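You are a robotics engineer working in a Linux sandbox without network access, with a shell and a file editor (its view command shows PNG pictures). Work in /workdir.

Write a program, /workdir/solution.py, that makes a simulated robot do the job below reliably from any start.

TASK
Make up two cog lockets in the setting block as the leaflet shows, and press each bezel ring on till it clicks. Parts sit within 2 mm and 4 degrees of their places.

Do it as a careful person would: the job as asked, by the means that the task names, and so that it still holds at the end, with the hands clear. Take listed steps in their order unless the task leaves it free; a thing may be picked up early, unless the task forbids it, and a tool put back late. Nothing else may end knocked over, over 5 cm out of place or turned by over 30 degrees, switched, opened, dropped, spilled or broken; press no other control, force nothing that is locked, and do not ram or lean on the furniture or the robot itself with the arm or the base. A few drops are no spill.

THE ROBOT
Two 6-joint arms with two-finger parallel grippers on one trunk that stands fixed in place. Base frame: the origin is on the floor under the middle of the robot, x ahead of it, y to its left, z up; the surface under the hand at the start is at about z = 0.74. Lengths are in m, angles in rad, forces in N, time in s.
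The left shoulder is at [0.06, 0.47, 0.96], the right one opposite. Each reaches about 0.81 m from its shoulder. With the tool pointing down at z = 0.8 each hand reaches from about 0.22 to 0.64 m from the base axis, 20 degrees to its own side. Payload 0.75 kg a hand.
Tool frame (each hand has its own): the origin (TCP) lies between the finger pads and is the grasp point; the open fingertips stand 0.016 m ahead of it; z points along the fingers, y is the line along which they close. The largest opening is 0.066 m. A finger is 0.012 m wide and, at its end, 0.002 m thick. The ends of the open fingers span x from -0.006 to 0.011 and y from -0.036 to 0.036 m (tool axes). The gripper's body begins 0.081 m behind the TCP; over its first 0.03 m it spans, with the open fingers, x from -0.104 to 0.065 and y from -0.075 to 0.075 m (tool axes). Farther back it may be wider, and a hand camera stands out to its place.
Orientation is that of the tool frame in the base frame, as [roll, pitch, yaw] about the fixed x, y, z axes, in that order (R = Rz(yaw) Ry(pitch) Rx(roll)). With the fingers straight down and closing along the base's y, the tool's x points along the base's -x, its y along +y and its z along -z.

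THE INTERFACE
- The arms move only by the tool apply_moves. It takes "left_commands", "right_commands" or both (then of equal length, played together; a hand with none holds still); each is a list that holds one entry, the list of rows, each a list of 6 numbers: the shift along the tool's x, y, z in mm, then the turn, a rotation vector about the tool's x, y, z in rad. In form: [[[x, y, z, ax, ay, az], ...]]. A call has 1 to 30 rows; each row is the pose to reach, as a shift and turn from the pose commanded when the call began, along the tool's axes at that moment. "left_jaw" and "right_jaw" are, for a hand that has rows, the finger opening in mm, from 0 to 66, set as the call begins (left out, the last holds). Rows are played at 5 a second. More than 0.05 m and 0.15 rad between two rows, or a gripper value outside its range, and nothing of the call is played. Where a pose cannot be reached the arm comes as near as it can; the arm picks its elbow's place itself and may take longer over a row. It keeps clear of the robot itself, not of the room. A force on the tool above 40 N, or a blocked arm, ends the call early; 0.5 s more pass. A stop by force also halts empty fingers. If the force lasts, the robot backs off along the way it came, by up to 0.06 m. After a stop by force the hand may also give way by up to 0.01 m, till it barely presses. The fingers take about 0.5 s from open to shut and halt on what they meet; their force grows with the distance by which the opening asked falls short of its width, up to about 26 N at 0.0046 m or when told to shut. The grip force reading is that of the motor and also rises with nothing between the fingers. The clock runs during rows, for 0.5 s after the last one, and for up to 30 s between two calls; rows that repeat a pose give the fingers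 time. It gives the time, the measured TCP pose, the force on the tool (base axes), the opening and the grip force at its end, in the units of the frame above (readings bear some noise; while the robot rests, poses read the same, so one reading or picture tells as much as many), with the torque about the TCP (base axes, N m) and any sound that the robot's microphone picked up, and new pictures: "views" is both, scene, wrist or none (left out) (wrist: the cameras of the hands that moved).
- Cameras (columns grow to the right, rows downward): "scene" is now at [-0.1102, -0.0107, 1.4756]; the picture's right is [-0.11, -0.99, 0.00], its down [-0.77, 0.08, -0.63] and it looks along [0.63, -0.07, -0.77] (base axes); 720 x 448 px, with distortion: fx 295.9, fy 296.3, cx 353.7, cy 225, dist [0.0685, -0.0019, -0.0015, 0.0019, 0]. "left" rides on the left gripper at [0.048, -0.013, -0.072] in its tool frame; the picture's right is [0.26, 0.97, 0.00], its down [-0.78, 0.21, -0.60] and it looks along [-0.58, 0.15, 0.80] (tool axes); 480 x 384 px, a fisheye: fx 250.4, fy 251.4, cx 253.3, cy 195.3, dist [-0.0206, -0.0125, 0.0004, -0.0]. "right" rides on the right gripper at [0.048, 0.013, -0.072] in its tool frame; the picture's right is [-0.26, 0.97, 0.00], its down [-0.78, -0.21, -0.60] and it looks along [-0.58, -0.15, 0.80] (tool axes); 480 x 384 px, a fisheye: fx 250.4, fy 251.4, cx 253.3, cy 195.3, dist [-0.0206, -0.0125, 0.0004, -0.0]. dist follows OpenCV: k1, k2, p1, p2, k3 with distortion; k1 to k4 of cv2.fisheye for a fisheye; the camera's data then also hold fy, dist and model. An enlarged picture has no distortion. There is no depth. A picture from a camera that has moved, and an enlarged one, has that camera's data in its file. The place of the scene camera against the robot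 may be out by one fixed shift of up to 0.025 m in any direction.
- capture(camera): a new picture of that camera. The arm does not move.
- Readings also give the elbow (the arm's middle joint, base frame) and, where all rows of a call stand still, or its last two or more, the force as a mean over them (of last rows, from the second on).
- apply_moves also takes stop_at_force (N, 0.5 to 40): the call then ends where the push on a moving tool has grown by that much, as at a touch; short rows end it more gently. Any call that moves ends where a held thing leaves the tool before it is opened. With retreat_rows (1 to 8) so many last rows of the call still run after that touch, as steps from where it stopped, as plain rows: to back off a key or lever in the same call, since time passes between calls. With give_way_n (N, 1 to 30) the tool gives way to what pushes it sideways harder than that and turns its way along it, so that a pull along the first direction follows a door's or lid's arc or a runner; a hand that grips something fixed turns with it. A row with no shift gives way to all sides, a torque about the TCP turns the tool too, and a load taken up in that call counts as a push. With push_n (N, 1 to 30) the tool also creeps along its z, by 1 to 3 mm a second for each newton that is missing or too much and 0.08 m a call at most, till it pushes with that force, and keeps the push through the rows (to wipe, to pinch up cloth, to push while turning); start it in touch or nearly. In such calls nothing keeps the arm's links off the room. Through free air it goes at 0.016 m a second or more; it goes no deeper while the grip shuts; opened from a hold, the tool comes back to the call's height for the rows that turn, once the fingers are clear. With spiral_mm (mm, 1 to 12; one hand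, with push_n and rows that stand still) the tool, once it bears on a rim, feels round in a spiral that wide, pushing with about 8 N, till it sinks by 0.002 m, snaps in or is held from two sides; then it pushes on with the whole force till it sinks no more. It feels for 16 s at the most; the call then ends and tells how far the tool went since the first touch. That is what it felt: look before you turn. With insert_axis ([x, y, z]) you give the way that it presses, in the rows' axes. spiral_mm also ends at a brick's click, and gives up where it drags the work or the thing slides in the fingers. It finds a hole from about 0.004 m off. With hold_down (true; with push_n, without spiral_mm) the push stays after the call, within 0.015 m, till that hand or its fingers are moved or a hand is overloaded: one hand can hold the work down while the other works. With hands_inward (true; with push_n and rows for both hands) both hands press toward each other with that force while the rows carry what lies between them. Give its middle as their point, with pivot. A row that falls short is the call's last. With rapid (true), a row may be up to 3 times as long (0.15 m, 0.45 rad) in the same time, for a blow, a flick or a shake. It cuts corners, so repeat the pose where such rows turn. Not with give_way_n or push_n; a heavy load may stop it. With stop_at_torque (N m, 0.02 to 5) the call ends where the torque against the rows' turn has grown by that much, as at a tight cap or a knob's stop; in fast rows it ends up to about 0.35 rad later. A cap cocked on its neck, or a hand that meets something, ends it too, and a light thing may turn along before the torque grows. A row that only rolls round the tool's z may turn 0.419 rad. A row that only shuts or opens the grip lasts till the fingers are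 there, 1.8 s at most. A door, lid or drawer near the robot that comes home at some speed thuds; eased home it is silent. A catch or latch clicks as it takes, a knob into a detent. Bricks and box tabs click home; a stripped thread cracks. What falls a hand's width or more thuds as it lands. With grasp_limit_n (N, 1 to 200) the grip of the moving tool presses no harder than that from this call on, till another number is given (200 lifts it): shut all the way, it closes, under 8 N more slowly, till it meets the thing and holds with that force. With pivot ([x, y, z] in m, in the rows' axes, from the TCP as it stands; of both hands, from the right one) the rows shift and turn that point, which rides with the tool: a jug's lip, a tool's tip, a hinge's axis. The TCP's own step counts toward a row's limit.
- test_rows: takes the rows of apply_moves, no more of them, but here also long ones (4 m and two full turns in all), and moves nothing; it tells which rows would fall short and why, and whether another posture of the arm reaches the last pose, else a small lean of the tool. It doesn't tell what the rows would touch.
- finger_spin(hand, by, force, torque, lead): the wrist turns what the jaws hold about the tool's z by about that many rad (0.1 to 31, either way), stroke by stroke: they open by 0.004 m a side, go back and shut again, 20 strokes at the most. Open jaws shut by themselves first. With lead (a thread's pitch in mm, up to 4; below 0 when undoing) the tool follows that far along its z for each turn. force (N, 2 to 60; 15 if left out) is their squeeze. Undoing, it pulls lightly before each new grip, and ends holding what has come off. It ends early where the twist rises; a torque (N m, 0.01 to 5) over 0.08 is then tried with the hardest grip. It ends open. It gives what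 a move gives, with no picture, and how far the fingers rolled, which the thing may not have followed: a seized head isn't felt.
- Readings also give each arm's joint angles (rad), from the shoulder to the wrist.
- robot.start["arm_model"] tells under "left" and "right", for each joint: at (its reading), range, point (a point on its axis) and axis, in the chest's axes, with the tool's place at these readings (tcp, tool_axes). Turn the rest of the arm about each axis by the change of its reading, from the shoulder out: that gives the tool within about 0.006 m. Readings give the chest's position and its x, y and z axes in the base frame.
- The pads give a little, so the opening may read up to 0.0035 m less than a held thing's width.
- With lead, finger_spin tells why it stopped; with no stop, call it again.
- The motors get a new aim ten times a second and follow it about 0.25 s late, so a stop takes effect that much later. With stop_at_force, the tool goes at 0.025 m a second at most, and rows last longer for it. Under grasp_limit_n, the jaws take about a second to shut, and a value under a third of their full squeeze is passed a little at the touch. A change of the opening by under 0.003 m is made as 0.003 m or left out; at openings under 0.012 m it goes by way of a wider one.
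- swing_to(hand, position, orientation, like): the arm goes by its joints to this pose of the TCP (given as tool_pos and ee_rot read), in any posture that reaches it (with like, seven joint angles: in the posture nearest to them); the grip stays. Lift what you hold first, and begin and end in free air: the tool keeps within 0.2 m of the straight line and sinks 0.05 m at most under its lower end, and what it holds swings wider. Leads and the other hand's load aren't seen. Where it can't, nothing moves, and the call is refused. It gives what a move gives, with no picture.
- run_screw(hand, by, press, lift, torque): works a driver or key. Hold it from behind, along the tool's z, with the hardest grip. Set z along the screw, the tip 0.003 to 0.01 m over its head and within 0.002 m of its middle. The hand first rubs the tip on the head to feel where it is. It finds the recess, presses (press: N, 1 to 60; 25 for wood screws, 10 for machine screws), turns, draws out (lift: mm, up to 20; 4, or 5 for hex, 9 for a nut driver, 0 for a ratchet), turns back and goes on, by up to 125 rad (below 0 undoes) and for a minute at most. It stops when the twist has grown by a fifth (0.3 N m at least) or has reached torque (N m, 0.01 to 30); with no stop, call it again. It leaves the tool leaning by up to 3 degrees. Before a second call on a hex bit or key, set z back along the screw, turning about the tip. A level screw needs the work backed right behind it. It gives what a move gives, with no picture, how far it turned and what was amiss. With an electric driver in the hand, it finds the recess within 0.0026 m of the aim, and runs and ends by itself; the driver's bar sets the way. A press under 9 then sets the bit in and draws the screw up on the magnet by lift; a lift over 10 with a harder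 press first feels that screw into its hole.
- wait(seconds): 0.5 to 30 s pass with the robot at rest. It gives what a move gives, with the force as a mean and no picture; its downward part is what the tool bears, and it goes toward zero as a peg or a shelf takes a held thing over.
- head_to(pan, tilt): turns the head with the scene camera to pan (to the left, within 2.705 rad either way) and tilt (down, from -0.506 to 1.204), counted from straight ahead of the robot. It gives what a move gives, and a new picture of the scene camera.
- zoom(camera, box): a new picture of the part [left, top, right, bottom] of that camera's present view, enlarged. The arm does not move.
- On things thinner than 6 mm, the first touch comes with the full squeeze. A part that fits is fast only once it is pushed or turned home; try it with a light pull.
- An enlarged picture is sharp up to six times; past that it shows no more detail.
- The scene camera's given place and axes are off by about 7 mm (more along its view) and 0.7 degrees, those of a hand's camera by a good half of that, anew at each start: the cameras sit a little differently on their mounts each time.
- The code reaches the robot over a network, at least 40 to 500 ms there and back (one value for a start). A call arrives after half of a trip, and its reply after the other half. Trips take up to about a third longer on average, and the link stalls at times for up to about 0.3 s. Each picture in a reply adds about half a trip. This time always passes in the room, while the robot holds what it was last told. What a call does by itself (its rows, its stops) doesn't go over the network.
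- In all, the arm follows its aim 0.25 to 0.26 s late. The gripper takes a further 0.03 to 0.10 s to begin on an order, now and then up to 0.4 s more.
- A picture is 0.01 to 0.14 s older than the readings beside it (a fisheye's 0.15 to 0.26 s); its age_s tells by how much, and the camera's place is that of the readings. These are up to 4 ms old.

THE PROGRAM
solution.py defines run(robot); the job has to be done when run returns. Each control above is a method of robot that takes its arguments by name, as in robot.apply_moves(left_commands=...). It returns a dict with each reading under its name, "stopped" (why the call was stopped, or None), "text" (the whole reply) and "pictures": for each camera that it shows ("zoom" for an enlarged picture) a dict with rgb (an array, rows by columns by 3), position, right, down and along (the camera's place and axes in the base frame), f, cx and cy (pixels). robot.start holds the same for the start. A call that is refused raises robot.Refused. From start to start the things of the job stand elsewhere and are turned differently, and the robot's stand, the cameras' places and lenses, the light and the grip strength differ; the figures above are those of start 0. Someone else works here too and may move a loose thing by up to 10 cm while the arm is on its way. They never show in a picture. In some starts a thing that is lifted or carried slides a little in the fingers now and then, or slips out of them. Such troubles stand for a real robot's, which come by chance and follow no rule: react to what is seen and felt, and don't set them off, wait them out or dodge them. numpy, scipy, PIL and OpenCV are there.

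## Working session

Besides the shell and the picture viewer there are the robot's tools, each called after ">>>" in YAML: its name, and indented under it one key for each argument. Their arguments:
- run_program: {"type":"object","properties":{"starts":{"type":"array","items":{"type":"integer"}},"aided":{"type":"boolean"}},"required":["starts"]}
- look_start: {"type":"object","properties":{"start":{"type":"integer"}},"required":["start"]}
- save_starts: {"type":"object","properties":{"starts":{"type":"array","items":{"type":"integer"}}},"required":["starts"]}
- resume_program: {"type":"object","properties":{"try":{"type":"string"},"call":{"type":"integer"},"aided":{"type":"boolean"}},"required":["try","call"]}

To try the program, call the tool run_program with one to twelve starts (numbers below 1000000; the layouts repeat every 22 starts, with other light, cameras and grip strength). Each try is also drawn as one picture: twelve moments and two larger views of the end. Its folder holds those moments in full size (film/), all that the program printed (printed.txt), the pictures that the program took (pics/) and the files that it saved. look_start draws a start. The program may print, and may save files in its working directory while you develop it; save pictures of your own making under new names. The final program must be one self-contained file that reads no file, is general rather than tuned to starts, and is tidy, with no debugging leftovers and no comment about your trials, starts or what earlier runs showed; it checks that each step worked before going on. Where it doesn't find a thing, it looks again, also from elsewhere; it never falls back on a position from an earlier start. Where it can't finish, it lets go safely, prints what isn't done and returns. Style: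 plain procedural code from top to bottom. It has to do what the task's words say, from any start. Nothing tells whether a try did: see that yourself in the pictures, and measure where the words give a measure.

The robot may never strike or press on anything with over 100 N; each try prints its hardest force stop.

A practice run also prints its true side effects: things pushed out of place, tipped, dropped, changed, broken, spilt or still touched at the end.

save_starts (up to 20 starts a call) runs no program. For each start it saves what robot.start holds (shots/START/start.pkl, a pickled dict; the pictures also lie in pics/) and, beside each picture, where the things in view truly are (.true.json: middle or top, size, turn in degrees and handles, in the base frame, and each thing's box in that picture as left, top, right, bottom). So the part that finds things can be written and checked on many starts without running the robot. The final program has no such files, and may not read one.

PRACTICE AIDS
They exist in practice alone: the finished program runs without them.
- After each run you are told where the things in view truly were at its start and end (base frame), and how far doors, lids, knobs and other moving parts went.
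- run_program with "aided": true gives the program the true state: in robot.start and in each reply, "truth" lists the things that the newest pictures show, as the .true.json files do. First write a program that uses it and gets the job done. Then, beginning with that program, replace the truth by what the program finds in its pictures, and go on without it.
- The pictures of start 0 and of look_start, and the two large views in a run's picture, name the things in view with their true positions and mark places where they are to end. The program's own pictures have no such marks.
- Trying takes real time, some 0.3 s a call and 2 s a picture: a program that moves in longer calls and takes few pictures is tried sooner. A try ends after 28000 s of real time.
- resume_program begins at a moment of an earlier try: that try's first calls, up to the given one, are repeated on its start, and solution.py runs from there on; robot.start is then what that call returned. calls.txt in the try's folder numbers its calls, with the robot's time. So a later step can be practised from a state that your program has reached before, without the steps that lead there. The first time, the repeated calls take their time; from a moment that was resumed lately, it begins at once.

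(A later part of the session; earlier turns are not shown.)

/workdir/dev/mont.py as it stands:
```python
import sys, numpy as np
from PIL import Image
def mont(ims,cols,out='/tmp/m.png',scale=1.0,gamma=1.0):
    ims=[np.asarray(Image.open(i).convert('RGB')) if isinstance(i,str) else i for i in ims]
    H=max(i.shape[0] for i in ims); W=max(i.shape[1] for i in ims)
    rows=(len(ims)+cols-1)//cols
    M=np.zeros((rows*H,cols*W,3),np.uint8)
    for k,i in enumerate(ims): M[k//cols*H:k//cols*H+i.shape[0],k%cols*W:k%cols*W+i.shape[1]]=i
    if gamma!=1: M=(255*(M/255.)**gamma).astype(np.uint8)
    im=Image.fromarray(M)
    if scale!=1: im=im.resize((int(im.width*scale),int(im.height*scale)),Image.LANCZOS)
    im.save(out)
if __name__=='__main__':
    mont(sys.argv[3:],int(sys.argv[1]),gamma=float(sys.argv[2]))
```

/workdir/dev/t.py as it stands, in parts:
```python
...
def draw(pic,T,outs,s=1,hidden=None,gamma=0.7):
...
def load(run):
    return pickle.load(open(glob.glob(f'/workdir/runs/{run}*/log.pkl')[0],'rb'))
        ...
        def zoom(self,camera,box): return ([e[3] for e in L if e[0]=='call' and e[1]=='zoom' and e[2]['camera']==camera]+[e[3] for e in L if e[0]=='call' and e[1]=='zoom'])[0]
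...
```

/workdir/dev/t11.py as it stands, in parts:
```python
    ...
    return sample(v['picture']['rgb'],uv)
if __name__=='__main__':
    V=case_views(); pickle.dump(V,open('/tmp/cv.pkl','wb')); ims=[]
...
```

```bash
cd /workdir && cat dev/x1.py dev/harness.py dev/build.sh dev/t.py dev/t8.py; ls dev runs
```

```text
# ---------------------------------------------------------------- the job

def hand_for(place, held, heading):
    """The hand's pose that puts a point, given in the hand's frame, at a place."""
    return level(place - turn(heading * UP) @ held, heading)


def park(arm):
    """Raises the hand and puts it aside, ahead of its shoulder."""
    now = hand_now(arm)
    aside = apply(arm['board'], arm['shoulder'] * [1, 1, 0] + [0.42, -arm['side'] * 0.04, TABLE_HEIGHT + 0.17])
    travel(arm, shift(max(0, 0.1 - now[2, 3]) * UP) @ now, level(aside, bearing(arm, aside)[0] + arm['side'] * 0.25))
    arm['parked'] = True


def choose_arm(arms, places):
    """The arm that best reaches these places and the heading for its hand; the other is put aside."""
    arm = min(arms, key=lambda arm: max(bearing(arm, place)[1] for place in places))
    for other in arms:
        if other is not arm and not other['parked']:
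            park(other)
    directions, distances = np.array([bearing(arm, place) for place in places]).T
    arm['parked'], arm['lean'] = False, np.interp(distances.min(), (0.43, 0.53), (0.35, 0.5))
    return arm, arm['side'] * (max(arm['side'] * directions) + 0.2)


def find_part(view, kind, near, reach, step=0.5 * MM):
    period, outline = PARTS[kind]['period'], part_outline(kind)
    guess, score = search(view, outline, near, reach, np.arange(-period / 2, period / 2 + 0.01, 0.06), step)
    note('  search', None, round(score, 2), guess[:3, 3] / MM)
    return locate(view, outline, guess, depth=1 * MM)


def fetch(arm, job, kind, side, heading):
    """Picks a part up, and tells how it lies in the hand."""
    part, outline = PARTS[kind], part_outline(kind)
    grip = np.array([1 * MM, 0, part['grip']])
    place = stand_place(kind, side)
    travel(arm, shift(55 * MM * UP) @ hand_for(place, grip, heading), jaw=2 * part['radius'] + 13 * MM)
    look(arm, job)
    settle(arm, shift(16 * MM * UP) @ hand_for(place, grip, heading), 2.5 * MM, 3 * MM)
    look(arm, job)
    found, share = find_part(close_up(arm), kind, place, 15 * MM)
    if share < 0.6:
        raise Trouble(f'the {kind} was not found')
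    for _ in range(4):
        settle(arm, hand_for(found[:3, 3], grip, heading), 0.8 * MM, 0.6 * MM)
        view = close_up(arm)
        found, share = locate(view, outline, found, depth=1 * MM)
        miss = (inverse(view['hand']) @ found)[:3, 3] - grip
        note('before grip', arm, miss / MM)
        if (np.abs(miss) < MM * np.array([1.1, 1.5, 0.8])).all():
            break
    set_jaw(arm, 0, 6, ease=4 * MM, grasp_limit_n=6)
    job['taken'].add((kind, side))
    held = inverse(view['hand']) @ found
    travel(arm, shift(0.05 * UP) @ hand_now(arm))
    view = close_up(arm)
    found, share = locate(view, outline, view['hand'] @ level(held[:3, 3] * [1, 0, 1], yaw_of(held)), depth=1.5 * MM)
    held = inverse(view['hand']) @ found
    note('lifted', arm, held[:3, 3] / MM, round(np.degrees(yaw_of(held) + heading), 1), opening(arm) / MM, arm['reply'][arm['name'] + '_gripper_force'])
    if share < 0.6 or abs(opening(arm) - 2 * part['radius']) < -1 or opening(arm) < 2 * part['radius'] - 4 * MM:
        raise Trouble(f'the {kind} is not in the hand')
    return held


def find_pocket(view, job, side):
    guess = job['block'] @ shift(pocket_place(side))
    return locate(view, ring_outline(), guess, reaches=(8, 6, 4, 3))


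def put(arm, job, kind, side, held, heading):
    """Holds a part just over its seat and lets it go."""
    part = PARTS[kind]
    rim = RING_TOP if kind == 'case' else NECK_TOP
    gap = {'case': 0.5, 'bezel': 1.2}.get(kind, 2.0) * MM

    def above(seat, height):
        turned = yaw_of(job['block']) - yaw_of(held) if part['period'] else heading
        return hand_for(seat + (rim + gap + max(0, held[2, 3]) + height) * UP, held[:3, 3], turned)

    seat = apply(job['block'], pocket_place(side))
    travel(arm, above(seat, 45 * MM))
    look(arm, job, kind, held)
    close_up(arm)
    seat = apply(job['block'], pocket_place(side))
    settle(arm, above(seat, 10 * MM), 3 * MM, 3 * MM)
    look(arm, job, kind, held)
    seat = apply(job['block'], pocket_place(side))
    settle(arm, above(seat + job['necks'][side], 3 * MM), 1.5 * MM, 1.5 * MM)
    for attempt in range(8):
        view = close_up(arm)
        if kind in ('disc', 'cog'):
            found, share = locate(view, part_outline(kind), view['hand'] @ held, depth=0.5 * MM)
            note('  held', arm, ((inverse(view['hand']) @ found) - held)[:3, 3] / MM)
        view = behind(view, kind, held)
        pocket, share = find_pocket(view, job, side)
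        if kind in ('disc', 'cog', 'lens'):
            neck, clear = find_neck(view, pocket[:3, 3], 1.6 * MM)
            note('  neck', arm, round(clear, 2), (neck - pocket[:3, 3]) / MM, job['necks'][side] / MM)
        seat = pocket[:3, 3] + job['necks'][side]
        miss = above(seat, 0)[:3, 3] - view['hand'][:3, 3]
        miss[:2] = seat[:2] - (view['hand'] @ held)[:2, 3]
        note('over', arm, -miss / MM, round(np.degrees(yaw_of(view['hand'] @ held) - yaw_of(job['block'])), 1))
        if np.hypot(*miss[:2]) < 0.45 * MM and abs(miss[2]) < 1.8 * MM:
            break
        settle(arm, above(seat, 0), 0.35 * MM, 1.3 * MM)
    set_jaw(arm, opening(arm) + 8 * MM, 1)
    travel(arm, shift(15 * MM * UP) @ hand_now(arm), jaw=66 * MM)
    view = close_up(arm)
    pocket, share = find_pocket(view, job, side)
    if kind != 'bezel':
        neck, clear = find_neck(view, pocket[:3, 3], 2.5 * MM)
        job['necks'][side] = neck - pocket[:3, 3]
        note('released neck', arm, round(clear, 2), job['necks'][side] / MM)
    if kind in ('disc', 'cog'):
        found, share = locate(view, part_outline(kind), level(neck + part['seat'] * UP, yaw_of(job['block'])), depth=4 * MM)
        note('released part', arm, (found[:3, 3] - neck) / MM)
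    return pocket[:3, 3] + job['necks'][side]


def press(arm, seat, heading):
    """Presses a bezel straight down with both fingertips until it clicks."""
    name = arm['name']
    set_jaw(arm, 41 * MM, grasp_limit_n=200)
    settle(arm, level(seat + 19 * MM * UP, heading), 0.7 * MM, 1.0 * MM)
    close_up(arm)
    jacobian = hand_jacobian(arm, arm['command'])
    up = np.linalg.solve(jacobian, [0, 0, 1, 0, 0, 0])
    path = [arm['command'], arm['command'] - (hand_now(arm)[2, 3] - seat[2] - 14 * MM) * up]
    play(arm, ramp(arm, *path, 1.5 * MM) + [path[-1]] * 3)
    for force in (8, 12, 16, 20, 24, 28, 32, 35):
        felt = arm['to_board'][:3, :3] @ arm['reply'][name + '_mean force']
        note('push', arm, force, felt, arm['reply'][name + '_moment'], (hand_now(arm)[:3, 3] - seat) / MM, opening(arm) / MM, sorted(set(arm['reply']) - KEYS))
        if 'click' in arm['reply']['text']:
            print([l for l in arm['reply']['text'].split('\n') if 'click' in l])
            break
        path.append(path[-1] + jacobian[:3].T @ ((felt - force * UP) * [0.6, 0.6, 0.9]) / STIFFNESS)
        if not play(arm, ramp(arm, *path[-2:], 2 * MM) + [path[-1]] * 3):
            note('push stopped', arm, arm['reply']['stopped'])
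            path = [arm['command']]
            break
    close_up(arm)
    play(arm, path[::-1])
    travel(arm, shift(15 * MM * UP) @ hand_now(arm))
    set_jaw(arm, 66 * MM)
    close_up(arm)


def run(robot):
    global KEYS
    KEYS = set(robot.start)
    arms = [make_arm(robot, name) for name in ('right', 'left')]
    scene = robot.start['pictures']['scene']
    board = find_board(scene, camera_pose(scene))
    job = dict(taken=set(), block=np.eye(4), necks={1: np.zeros(3), -1: np.zeros(3)})
    for arm in arms:
        arm['board'] = arm['to_board'] = inverse(board)
        find_fingers(arm)
        arm['lean'] = 0.45
        place = np.array([-0.03, arm['side'] * 0.24, 0.16])
        travel(arm, level(place, bearing(arm, place)[0] + arm['side'] * 0.25))
        look(arm, job, spread=0.06)
        arm['board'] = arm['to_board']
        arm['parked'] = False
    for kind in PARTS:
        for side in (-1, 1):
            arm, heading = choose_arm(arms, [stand_place(kind, side), apply(job['block'], pocket_place(side))])
            note('PART', arm, kind, side, round(heading, 2), arm['reply']['time_s'])
            try:
                held = fetch(arm, job, kind, side, heading)
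                seat = put(arm, job, kind, side, held, heading)
                if kind == 'bezel':
                    press(arm, seat, heading)
            except Trouble as trouble:
                print(kind, side, trouble)
                note('TROUBLE', arm, str(trouble))
                travel(arm, shift(0.04 * UP) @ hand_now(arm), jaw=66 * MM)
                look(arm, job)
            travel(arm, shift(0.035 * UP) @ hand_now(arm))
    for arm in arms:
        park(arm)


# ---- development harness
import pickle as _pickle
LOG = []
def note(tag, arm=None, *a, **k):
    LOG.append(('note', tag, arm and arm['name'], a, k))
    if a:
        with np.printoptions(suppress=True, precision=2, linewidth=200):
            with open('notes.txt', 'a') as f: print(len(LOG) - 1, tag, arm['name'][0] if arm else '', *a, file=f)
class _Robot:
    def __init__(self, robot): self._r = robot; self.start = robot.start; self.Refused = robot.Refused; self.n = 0; LOG.append(('start', robot.start))
    def __getattr__(self, name):
        def call(**k):
            r = getattr(self._r, name)(**k); self.n += 1
            LOG.append(('call', name, k, r, self.n)); return r
        return call
_run = run
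def run(robot):
    try: _run(_Robot(robot))
    finally: _pickle.dump(LOG, open('log.pkl', 'wb'))
#!/bin/sh
cd /workdir; cat src/[a-y]_*.py ${1:-src/z_run.py} dev/harness.py > solution.py; python3 -c "import ast;ast.parse(open('/workdir/solution.py').read())"
import sys,pickle,glob,time
sys.path.insert(0,'/workdir/dev')
from mont import mont
import numpy as np
np.set_printoptions(suppress=True,precision=2,linewidth=220)
for _f in sorted(glob.glob('/workdir/src/[a-y]_*.py')): exec(compile(open(_f).read(),_f,'exec'))
def draw(pic,T,outs,s=1,hidden=None,gamma=0.7):
    im=(255*(pic['rgb']/255.)**gamma).astype(np.uint8)
    if hidden is not None: im[hidden,1]=np.minimum(im[hidden,1].astype(int)+40,255)
    im=cv2.resize(im,None,fx=s,fy=s,interpolation=cv2.INTER_CUBIC)
    if isinstance(outs,np.ndarray): outs=[outs]
    for X,col in zip(outs,[(255,0,0),(0,255,0),(0,255,255),(255,0,255),(255,255,0)]*4):
        Xc=apply(inverse(T),X[:,:3]); uv=project(pic,Xc)
        for (u,v),z in zip(uv,Xc[:,2]):
            if z>0.01 and abs(u)<2000 and abs(v)<2000: cv2.circle(im,(int(((u+.5)*s-.5)*16),int(((v+.5)*s-.5)*16)),10,col,-1,cv2.LINE_AA,4)
    return im
def rpose(r,h): return pose(Rotation.from_euler('xyz',r[h+'_ee_rot']).as_matrix(), r[h+'_tool_pos'])

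def note(*a,**k): pass
def load(run):
    return pickle.load(open(glob.glob(f'/workdir/runs/{run}*/log.pkl')[0],'rb'))
def fake_arms(L):
    s=L[0][1]
    class R:
        start=s
        def zoom(self,camera,box): return ([e[3] for e in L if e[0]=='call' and e[1]=='zoom' and e[2]['camera']==camera]+[e[3] for e in L if e[0]=='call' and e[1]=='zoom'])[0]
    return {n:make_arm(R(),n) for n in ('right','left')}
def commands(L):
    """yields index, name, args, reply, q_cmd, q_read"""
    A=fake_arms(L); T={n:forward(a,a['command'])[0] for n,a in A.items()}
    for i,e in enumerate(L):
        if e[0]=='call' and e[1]=='apply_moves':
            for n in A:
                if n+'_commands' in e[2]:
                    row=np.array(e[2][n+'_commands'][0][-1]); T[n]=T[n]@pose(turn(row[3:]),row[:3]/1000)
                    q=read_angles(A[n],e[3]); yield i,n,e[2],e[3],joint_angles(A[n],T[n],q),q,A[n]
exec(open('/workdir/dev/t.py').read())
from PIL import Image
L=load(sys.argv[1]); ims=[]
for i in map(int,sys.argv[3:]):
    j=i
    while not (L[j][0]=='note' and L[j][1]=='close_up'): j-=1
    v=L[j][4]['view']; outs=[]
    k=j+1
    while k<len(L) and L[k][0]=='note':
        if 'outline' in L[k][4]: outs.append(L[k][4]['outline'])
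        k+=1
    im=draw(v['picture'],v['camera'],outs if sys.argv[2]!='0' else [],s=1.4)
    cv2.putText(im,str(i),(5,25),0,0.8,(255,255,0),2); ims.append(im)
while len(ims)%3 and len(ims)>3: ims.append(ims[0]*0)
Image.fromarray(np.vstack([np.hstack(ims[i:i+3]) for i in range(0,len(ims),3)])).save('/tmp/m.png')
dev:
ba.py
ba2.py
ba3.py
build.sh
e1.py
e2.py
e3.py
e4.py
fing.py
fing2.py
fing3.py
fing4.py
harness.py
lib0.py
mont.py
prof.py
prof2.py
t.py
t1.py
t10.py
t11.py
t12.py
t13.py
t14.py
t2.py
t3.py
t4.py
t5.py
t6.py
t7.py
t8.py
t9.py
x1.py
x2.py
x3.py
x4.py
x5.py
x6.py

runs:
001_start0
003_start0
004_start0
005_start3
006_start0
006_start1
006_start2
006_start4
007_start0
008_start0
009_start1
009_start2
009_start4
010_start1
010_start2
011_start1
011_start2
012_start1
013_start1
014_start0
014_start1
014_start2
015_start0
015_start6
016_start0
016_start1
017_start0
017_start1
017_start6
018_start0
018_start2
018_start6
018_start7
```

View /workdir/start0/pics/000_scene.png

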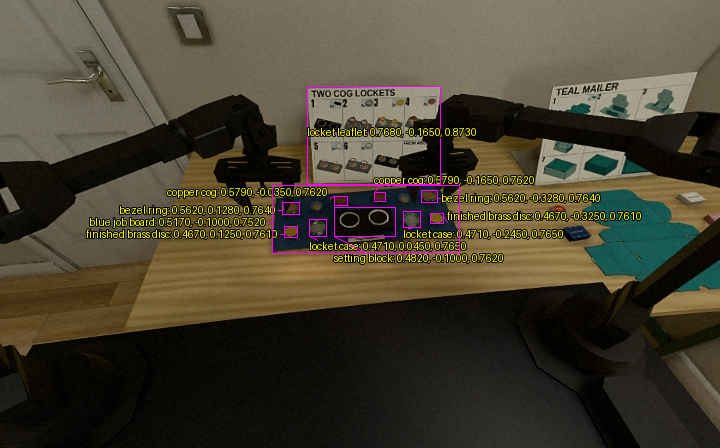

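```bash
cd /workdir && ls runs/018_start7 runs/018_start7/film; ls *.png 2>/dev/null; grep -v -e settle -e locate -e search runs/018_start7/notes.txt | cut -c1-150 | head -90
```

```text
runs/018_start7:
calls.txt
film
film.png
log.pkl
notes.txt
pics
printed.txt
solution.py

runs/018_start7/film:
00_0s.png
01_43s.png
02_95s.png
03_140s.png
04_199s.png
05_280s.png
06_440s.png
07_612s.png
08_757s.png
09_888s.png
10_1097s.png
11_1260s.png
4 fingers r 1.0 [ 3.68 -0.37 -0.1 ]
7 look r [0.98 0.96] [-2.72  7.57 -1.58] [-1.25 -1.75  1.47] block [-0.38 -0.71] 0.1
11 fingers l 1.0 [ 2.92 -0.86 -0.28]
14 look l [1.   0.44] [-0.92 -1.27  0.9 ] [-0.18 -0.61 -1.65] block [-3.77  1.09] 3.0
16 PART r case -1 0.31 14.4
19 look r [0.99 0.82] [-0.23  1.4   1.16] [0.25 0.46 0.39] block [ 0.05 -0.4 ] -0.1
25 look r [0.97 0.72] [-1.92  1.44  0.73] [ 0.41  0.11 -0.01] block [ 0.52 -0.02] -0.5
45 before grip r [ 0.36 -0.58 -0.21]
51 lifted r [ 1.18  0.17 -2.73] -0.2 50.6 5.2
54 look r [0.94 0.91] [ 5.1  -1.79  1.47] [-0.29 -0.59 -0.31] block [ 0.08 -0.16] -0.0
62 look r [0.91 0.98] [-1.81  1.08 -0.22] [0.1  0.31 0.14] block [-0.02 -0.13] 0.0
72 over r [0.57 1.08 4.53] 0.2
96 over r [0.03 0.02 0.38] -0.1
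102 released neck r 0.68 [ 0.4 -0.3  0. ]
104 PART r case 1 0.58 127.0
107 look r [0.98 0.25] [ 6.66 -1.26  3.59] [ 0.13 -0.42 -0.86] block [ 0.73 -0.13] 0.2
115 look r [0.95 0.47] [-2.    0.86 -0.41] [ 0.15 -0.09  0.21] block [-0.26 -0.13] -0.1
141 before grip r [ 0.6  -1.34 -0.6 ]
147 lifted r [ 2.74  0.08 -0.78] -0.2 50.2 7.8
150 look r [0.96 0.86] [-1.53 -0.78 -4.62] [ 0.49  0.65 -0.01] block [-2.48 -0.49] -0.5
156 look r [0.92 0.81] [-0.79  0.23  1.43] [-0.06 -0.39  0.27] block [-1.94 -1.05] -0.5
168 over r [-0.52  0.02  5.06] -0.0
214 over r [-0.34 -0.24 -0.51] 0.1
220 released neck r 0.95 [ 0.1 -0.2  0. ]
222 PART r disc -1 0.15 262.2
225 look r [0.98 0.61] [-3.62  0.56  0.97] [-1.71  0.5   0.73] block [-3.26 -0.77] 1.2
231 look r [0.97 0.84] [-0.54  2.07 -0.17] [0.65 0.29 0.08] block [-1.88 -4.59] 0.1
253 before grip r [ 0.92 -0.45 -0.8 ]
259 lifted r [ 0.48 -0.06  1.17] 0.3 39.1 8.1
262 look r [1.   0.83] [ 7.72 -3.12  3.97] [ 0.25 -0.61 -0.79] block [ 0.09 -0.46] 0.2
270 look r [1.   0.95] [-1.54  1.71  0.62] [-0.08 -0.19  0.32] block [-0.2  -0.04] 0.2
280   held r [ 0.06  0.04 -0.31]
282   neck r 0.27 [0. 0. 0.] [ 0.4 -0.3  0. ]
283 over r [-0.66  1.43  4.42] 0.3
297   held r [-0.06 -0.05  0.06]
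299   neck r 0.39 [ 0.  -0.1  0. ] [ 0.4 -0.3  0. ]
300 over r [0.08 0.23 0.61] -0.0
306 released neck r 0.69 [ 0.1 -0.2  0. ]
308 released part r [0.85 0.31 7.8 ]
311 PART l disc 1 -0.52 36.4
314 look l [0.99 0.62] [-3.51  2.26 -2.22] [-0.55 -0.57 -0.03] block [ 2.03 -4.07] 0.1
318 look l [0.98 0.23] [-1.13  0.68  0.19] [ 0.27  0.24 -0.08] block [ 1.44 -0.05] -0.2
334 before grip l [1.01 0.29 0.17]
340 lifted l [1.42 0.04 2.43] 0.2 39.300000000000004 7.3
343 look l [1.   0.85] [ 6.13  0.05 -3.34] [-0.06 -0.31 -0.13] block [-0.02  0.21] 0.1
351 look l [1.   0.86] [0.03 0.62 0.93] [0.18 0.17 0.1 ] block [0.09 0.2 ] -0.1
357   held l [-0.01 -0.05  0.06]
359   neck l 0.19 [-1.2 -1.   0. ] [ 0.1 -0.2  0. ]
360 over l [ 1.   -0.23  3.16] -0.1
404   held l [-0.02 -0.04  0.1 ]
406   neck l 0.24 [0.3 1.1 0. ] [ 0.1 -0.2  0. ]
407 over l [-0.3   0.26 -0.86] 0.2
413 released neck l 0.59 [-0.3  0.6  0. ]
415 released part l [-0.38 -0.46  9.02]
419 PART r cog -1 0.34 347.4
422 look r [0.88 0.78] [ 0.4  -2.38 -4.56] [-0.14  0.41 -0.31] block [-0.14  0.72] 0.3
426 look r [1.   0.61] [-1.57  0.22 -0.27] [0.19 0.18 0.27] block [ 0.8  -0.56] -0.0
438 before grip r [ 0.6  -1.05 -0.25]
444 lifted r [ 0.33 -0.27  1.14] -1.1 37.8 5.5
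447 look r [1.   0.87] [1.22 1.4  3.12] [ 0.15 -0.32  0.09] block [ 0.06 -0.12] 0.0
455 look r [1.   0.89] [-1.24  1.62  0.17] [0.02 0.1  0.15] block [-0.04 -0.07] 0.1
461   held r [-0.08  0.02 -0.01]
463   neck r 0.28 [ 0.3 -0.2  0. ] [ 0.1 -0.2  0. ]
464 over r [-1.41  0.22  2.89] -0.0
474   held r [-0.08  0.06  0.07]
476   neck r 0.39 [0.2 0.  0. ] [ 0.1 -0.2  0. ]
477 over r [0.08 0.12 0.59] -0.1
483 released neck r 0.69 [ 0.3 -0.2  0. ]
485 released part r [-0.2  -0.05  9.18]
487 PART r cog 1 0.5 511.4
490 look r [0.89 0.91] [ 5.5  -4.9  -1.66] [-0.3  -0.2  -1.15] block [-0.    0.57] -0.1
498 look r [0.89 0.44] [-1.68  0.93  0.02] [-0.03  0.07  0.11] block [-0.64  0.85] -0.1
516 before grip r [-0.45 -0.33 -0.73]
522 lifted r [ 1.97 -0.28  1.61] 3.1 37.8 6.5
525 look r [0.97 0.8 ] [ 0.53 -0.03  2.86] [ 0.44 -0.25  0.5 ] block [ 0.15 -0.21] 0.1
533 look r [0.99 0.87] [-1.65  0.74  0.58] [ 0.16 -0.14  0.24] block [-0.15 -0.94] 0.0
543   held r [-0.1  -0.05  0.05]
545   neck r 0.21 [-0.1  1.4  0. ] [-0.3  0.6  0. ]
546 over r [0.39 0.21 4.42] 0.2
580   held r [-0.05 -0.    0.02]
582   neck r 0.26 [-0.4 -0.2  0. ] [-0.3  0.6  0. ]
583 over r [-0.23  0.18  0.42] 0.1
589 released neck r 0.63 [-0.7 -0.4  0. ]
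591 released part r [ 0.16 -0.66  8.84]
593 PART r lens -1 0.23 619.3
596 look r [0.98 0.75] [-3.56 -1.33 -4.99] [-0.66  0.94  0.17] block [-0.09  0.2 ] 0.2
602 look r [0.93 0.15] [-0.46  1.75 -0.17] [0.2  0.04 0.17] block [ 0.7  -0.38] 0.0
628 before grip r [-0.15  0.03  0.7 ]
634 lifted r [1.22 0.14 1.68] 0.3 39.1 7.4
637 look r [0.99 0.87] [4.12 0.84 3.64] [ 0.27 -0.56 -0.14] block [ 0.1 -0.2] 0.1
```

View /workdir/runs/018_start7/film.png

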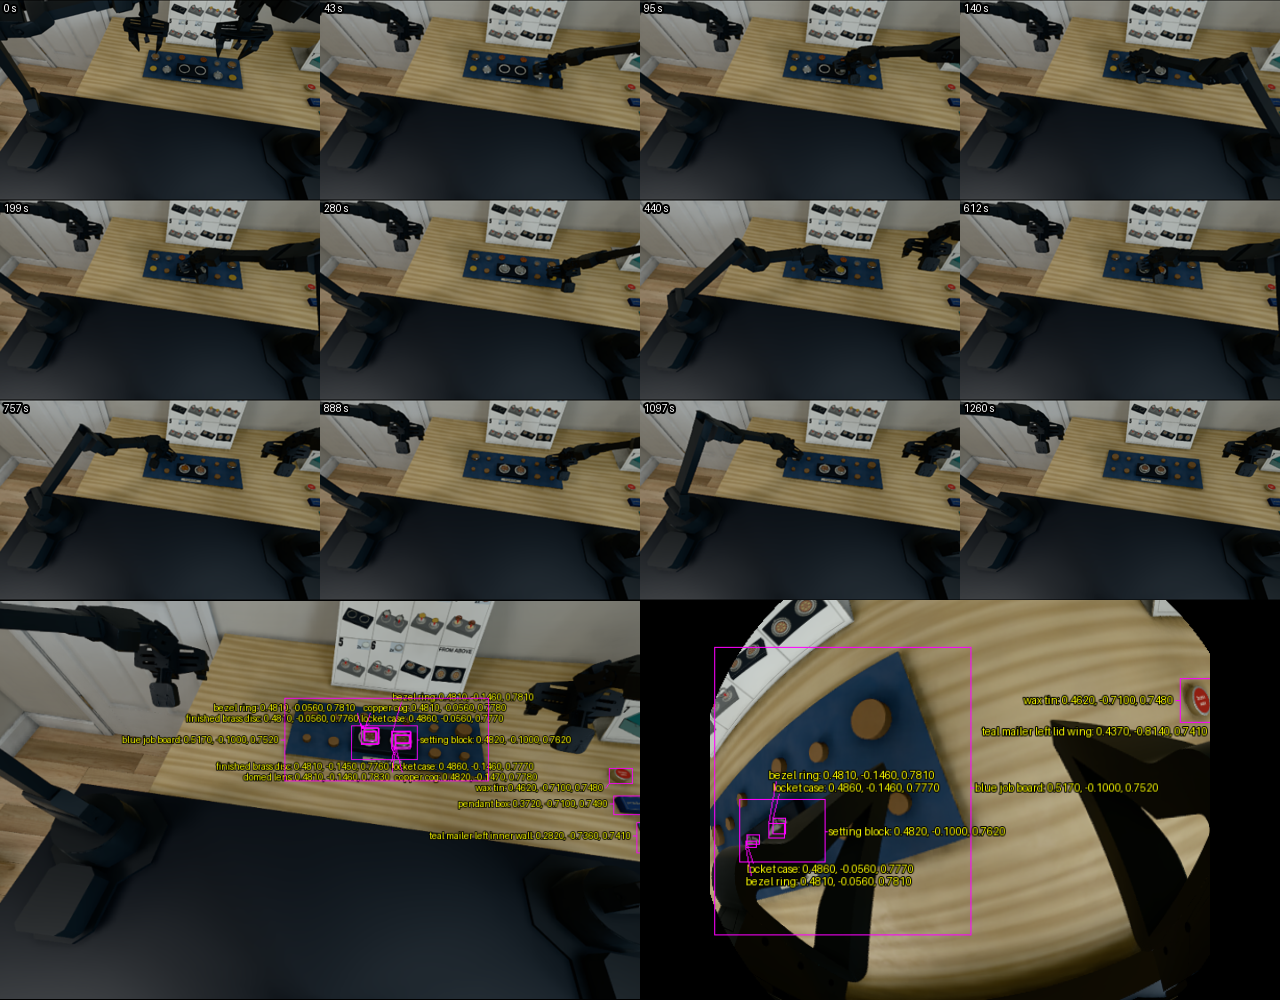

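```bash
cd /workdir && grep -v -e settle -e locate -e search runs/018_start7/notes.txt | cut -c1-170 | tail -n +91; ls runs/001_start0/pics | head -30
```

```text
645 look r [0.97 0.9 ] [-2.04  1.23  0.11] [0.03 0.12 0.2 ] block [-0.09 -0.1 ] 0.1
657   neck r 0.15 [ 0.3 -0.7  0. ] [ 0.3 -0.2  0. ]
658 over r [-0.43  0.23  1.97] 0.3
676   neck r 0.21 [ 0.2 -1.3  0. ] [ 0.3 -0.2  0. ]
677 over r [-0.53  0.13  0.43] 0.1
697   neck r 0.22 [ 0.7 -0.2  0. ] [ 0.3 -0.2  0. ]
698 over r [ 0.31 -0.08 -0.65] -0.1
704 released neck r 0.72 [ 0.3 -1.   0. ]
707 PART l lens 1 -0.52 461.9
710 look l [0.99 0.89] [-1.74  2.27  0.24] [-0.06  0.13  0.19] block [ 0.02 -0.04] 0.0
714 look l [1.   0.47] [-1.18  1.05 -0.48] [ 0.11 -0.13  0.06] block [ 0.03 -0.13] 0.0
754 before grip l [-0.   -0.02  0.49]
760 lifted l [-0.27 -0.12  0.69] 0.0 39.300000000000004 4.3
763 look l [1.   0.87] [ 2.9  -3.33  0.16] [-0.09 -0.08 -0.23] block [0.05 0.15] 0.1
769 look l [0.98 0.84] [-0.66  0.46 -0.08] [ 0.05  0.07 -0.01] block [0.05 0.07] -0.0
781   neck l 0.12 [-1.4 -0.5  0. ] [-0.7 -0.4  0. ]
782 over l [ 0.49 -0.33  3.22] -0.0
798   neck l 0.24 [-0.5 -0.1  0. ] [-0.7 -0.4  0. ]
799 over l [-0.24  0.18  0.36] -0.2
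805 released neck l 0.61 [-1.  -0.3  0. ]
809 PART r bezel -1 0.08 744.2
812 look r [0.96 0.  ] [-4.05 -2.92 -5.09] [-0.63  0.27 -0.15] block [0.05 0.07] -0.0
816 look r [0.92 0.  ] [-1.09  1.23  0.71] [0.17 0.11 0.04] block [-0.44  0.07] -0.0
830 before grip r [ 0.78 -1.02 -0.86]
862 before grip r [0.08 0.68 0.26]
868 lifted r [-0.38  0.38 -1.11] 0.3 50.4 6.4
871 look r [0.92 0.77] [7.19 0.92 5.71] [ 0.59 -0.67 -0.23] block [ 0.06 -0.31] 0.1
879 look r [1.   0.83] [-1.79  1.11 -0.38] [-0.13  0.22  0.26] block [-0.13  0.03] 0.2
895 over r [-0.28  0.28  3.84] 0.1
925 over r [-0.01  0.49  0.43] 0.1
937 over r [-0.44 -0.24  0.09] 0.3
947 over r [0.09 0.09 0.68] 0.2
959 push r 8 [-2.18 -1.89  4.68] [-0.06, 0.08, -0.03] [ 1.18  0.44 15.97] 40.9 ['left_mean force', "right joints allow a turn about the tool's z of", 'right_mean force']
961 push r 12 [0.74 1.26 8.18] [0.02, -0.14, 0.08] [ 2.1   0.16 15.46] 40.9 ['left_mean force', "right joints allow a turn about the tool's z of", 'right_mean force']
963 push r 16 [ 1.05  1.12 11.34] [-0.12, -0.01, 0.02] [ 2.   -0.24 15.34] 40.9 ['left_mean force', "right joints allow a turn about the tool's z of", 'right_mean force']
965 push r 20 [-1.56 -0.8  15.87] [-0.12, -0.13, 0.06] [ 1.65 -0.   15.  ] 40.9 ['left_mean force', "right joints allow a turn about the tool's z of", 'right_mean force']
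967 push r 24 [-1.39 -2.39 20.15] [-0.15, -0.28, 0.15] [ 1.45  0.11 13.98] 40.9 ['heard', 'left_mean force', "right joints allow a turn about the tool's z of", 'right_mea
969 push r 28 [-0.55 -0.87 23.89] [-0.02, -0.27, 0.15] [ 1.13 -0.35 13.84] 40.9 ['left_mean force', "right joints allow a turn about the tool's z of", 'right_mean force']
971 push r 32 [-1.59 -0.71 29.78] [-0.17, -0.34, 0.16] [ 1.02 -0.58 13.83] 40.9 ['left_mean force', "right joints allow a turn about the tool's z of", 'right_mean force']
973 push r 35 [ 2.06  2.94 31.94] [-0.34, -0.24, 0.04] [ 0.93 -0.82 13.73] 40.9 ['left_mean force', "right joints allow a turn about the tool's z of", 'right_mean force']
984 PART l bezel 1 -0.41 857.7
987 look l [0.96 0.75] [-4.16  1.7   1.61] [ 0.15 -0.17  0.31] block [-2.44 -3.71] 0.6
993 look l [0.92 0.  ] [-1.22  0.84 -0.41] [-0.07  0.   -0.02] block [-2.44 -3.71] 0.6
1027 before grip l [ 0.54  0.35 -1.71]
1065 before grip l [ 0.72 -0.04  0.45]
1071 lifted l [2.39 0.07 1.47] -0.2 50.6 8.3
1074 look l [1.   0.72] [ 5.05 -2.92 -1.  ] [-0.1   0.21 -0.31] block [ 0.05 -0.09] 0.1
1084 look l [1.  0.7] [-0.8  -0.09  0.23] [-0.02 -0.02 -0.02] block [-0.06 -0.18] -0.1
1092 over l [-0.24  0.5   4.43] -0.4
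1102 over l [-0.33 -0.    0.7 ] -0.5
1118 push l 8 [-5.2   7.89  3.9 ] [0.04, 0.08, -0.03] [ 0.6   0.09 15.94] 40.5 ["left joints allow a turn about the tool's z of", 'left_mean force', 'right_mean force']
1120 push l 12 [ 3.11 -5.89 11.63] [-0.04, 0.07, 0.02] [ 1.55 -0.16 15.28] 40.699999999999996 ["left joints allow a turn about the tool's z of", 'left_mean force', 'right
1122 push l 16 [ 3.68 -6.94 11.42] [0.03, 0.05, -0.06] [ 1.85 -0.66 15.21] 40.699999999999996 ["left joints allow a turn about the tool's z of", 'left_mean force', 'right
1124 push l 20 [-6.81 10.29 13.42] [-0.08, -0.17, 0.02] [ 1.39 -1.17 15.08] 40.699999999999996 ["left joints allow a turn about the tool's z of", 'left_mean force', 'righ
1126 push l 24 [  6.99 -11.94  22.7 ] [0.07, -0.09, 0.0] [ 0.86 -0.85 14.23] 40.699999999999996 ['heard', "left joints allow a turn about the tool's z of", 'left_mean for
1128 push l 28 [-3.76  4.86 22.26] [0.02, -0.25, -0.01] [ 1.03 -1.27 14.12] 40.699999999999996 ["left joints allow a turn about the tool's z of", 'left_mean force', 'righ
1130 push l 32 [ 2.01 -1.81 29.31] [0.23, -0.18, 0.01] [ 0.8  -1.33 14.11] 40.699999999999996 ["left joints allow a turn about the tool's z of", 'left_mean force', 'right
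1132 push l 35 [ 1.72 -2.97 31.77] [0.34, -0.32, 0.05] [ 0.8  -1.33 14.11] 40.699999999999996 ["left joints allow a turn about the tool's z of", 'left_mean force', 'right
000_left.json
000_left.png
000_right.json
000_right.png
000_scene.json
000_scene.png
001_zoom.json
001_zoom.png
002_zoom.json
002_zoom.png
003_zoom.json
003_zoom.png
004_zoom.json
004_zoom.png
005_zoom.json
005_zoom.png
006_zoom.json
006_zoom.png
007_zoom.json
007_zoom.png
008_zoom.json
008_zoom.png
```

```bash
cd /workdir && python3 -c "
from PIL import Image
import glob
fs=sorted(glob.glob('runs/001_start0/pics/*zoom.png'))
print(len(fs))
ims=[Image.open(f) for f in fs[:6]]
print([i.size for i in ims])
W=Image.new('RGB',(3*520,2*400))
for k,i in enumerate(ims):
    i.thumbnail((520,400)); W.paste(i,((k%3)*520,(k//3)*400))
W.save('/tmp/m.png')"
```

```text
8
[(720, 450), (720, 450), (720, 450), (720, 450), (720, 450), (720, 450)]
```

View /tmp/m.png

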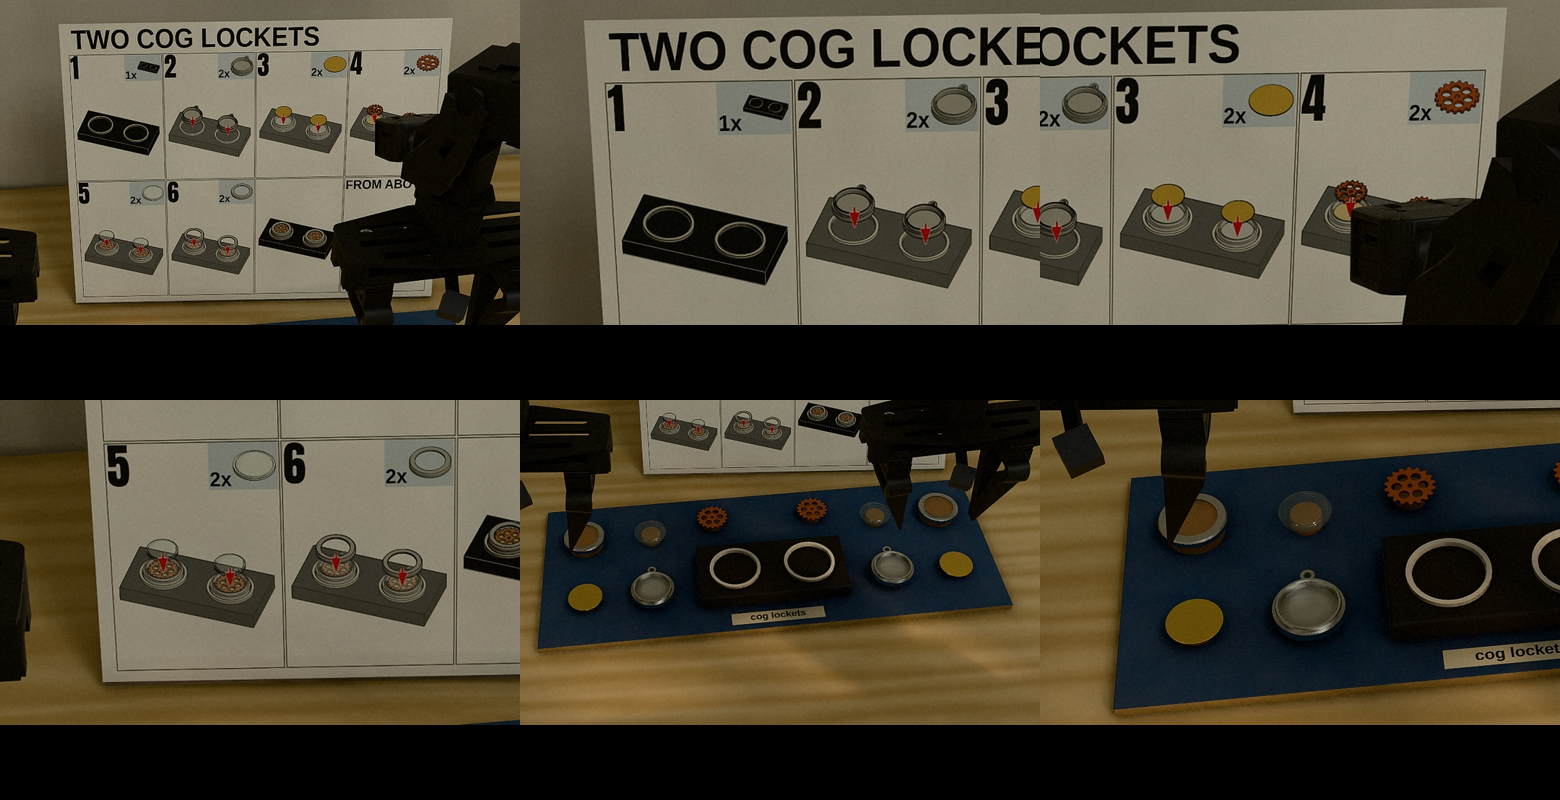

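```bash
cd /workdir && cat > dev/t15.py <<'E'
exec(open('/workdir/dev/t.py').read())
from PIL import Image
def released(L):
    out=[];kind=None
    for i,e in enumerate(L):
        if e[0]=='note' and e[1]=='PART': kind,side=e[3][:2]
        if e[0]=='call' and e[1]=='apply_moves' and kind and (e[2].get('left_jaw')==66 or e[2].get('right_jaw')==66):
            for j in range(i+1,min(i+4,len(L))):
                if L[j][0]=='note' and L[j][1]=='close_up': out.append((j,kind,side,L[j][4]['view'])); break
    return out
if __name__=='__main__':
    L=load(sys.argv[1]); ims=[]
    for j,kind,side,v in released(L):
        im=draw(v['picture'],v['camera'],[],s=0.8)
        cv2.putText(im,f'{j} {kind} {side}',(5,25),0,0.7,(255,255,0),2); ims.append(im)
    while len(ims)%4: ims.append(ims[0]*0)
    Image.fromarray(np.vstack([np.hstack(ims[i:i+4]) for i in range(0,len(ims),4)])).save('/tmp/m.png')
E
python3 dev/t15.py 018_start6
```

```text
(no output)
```

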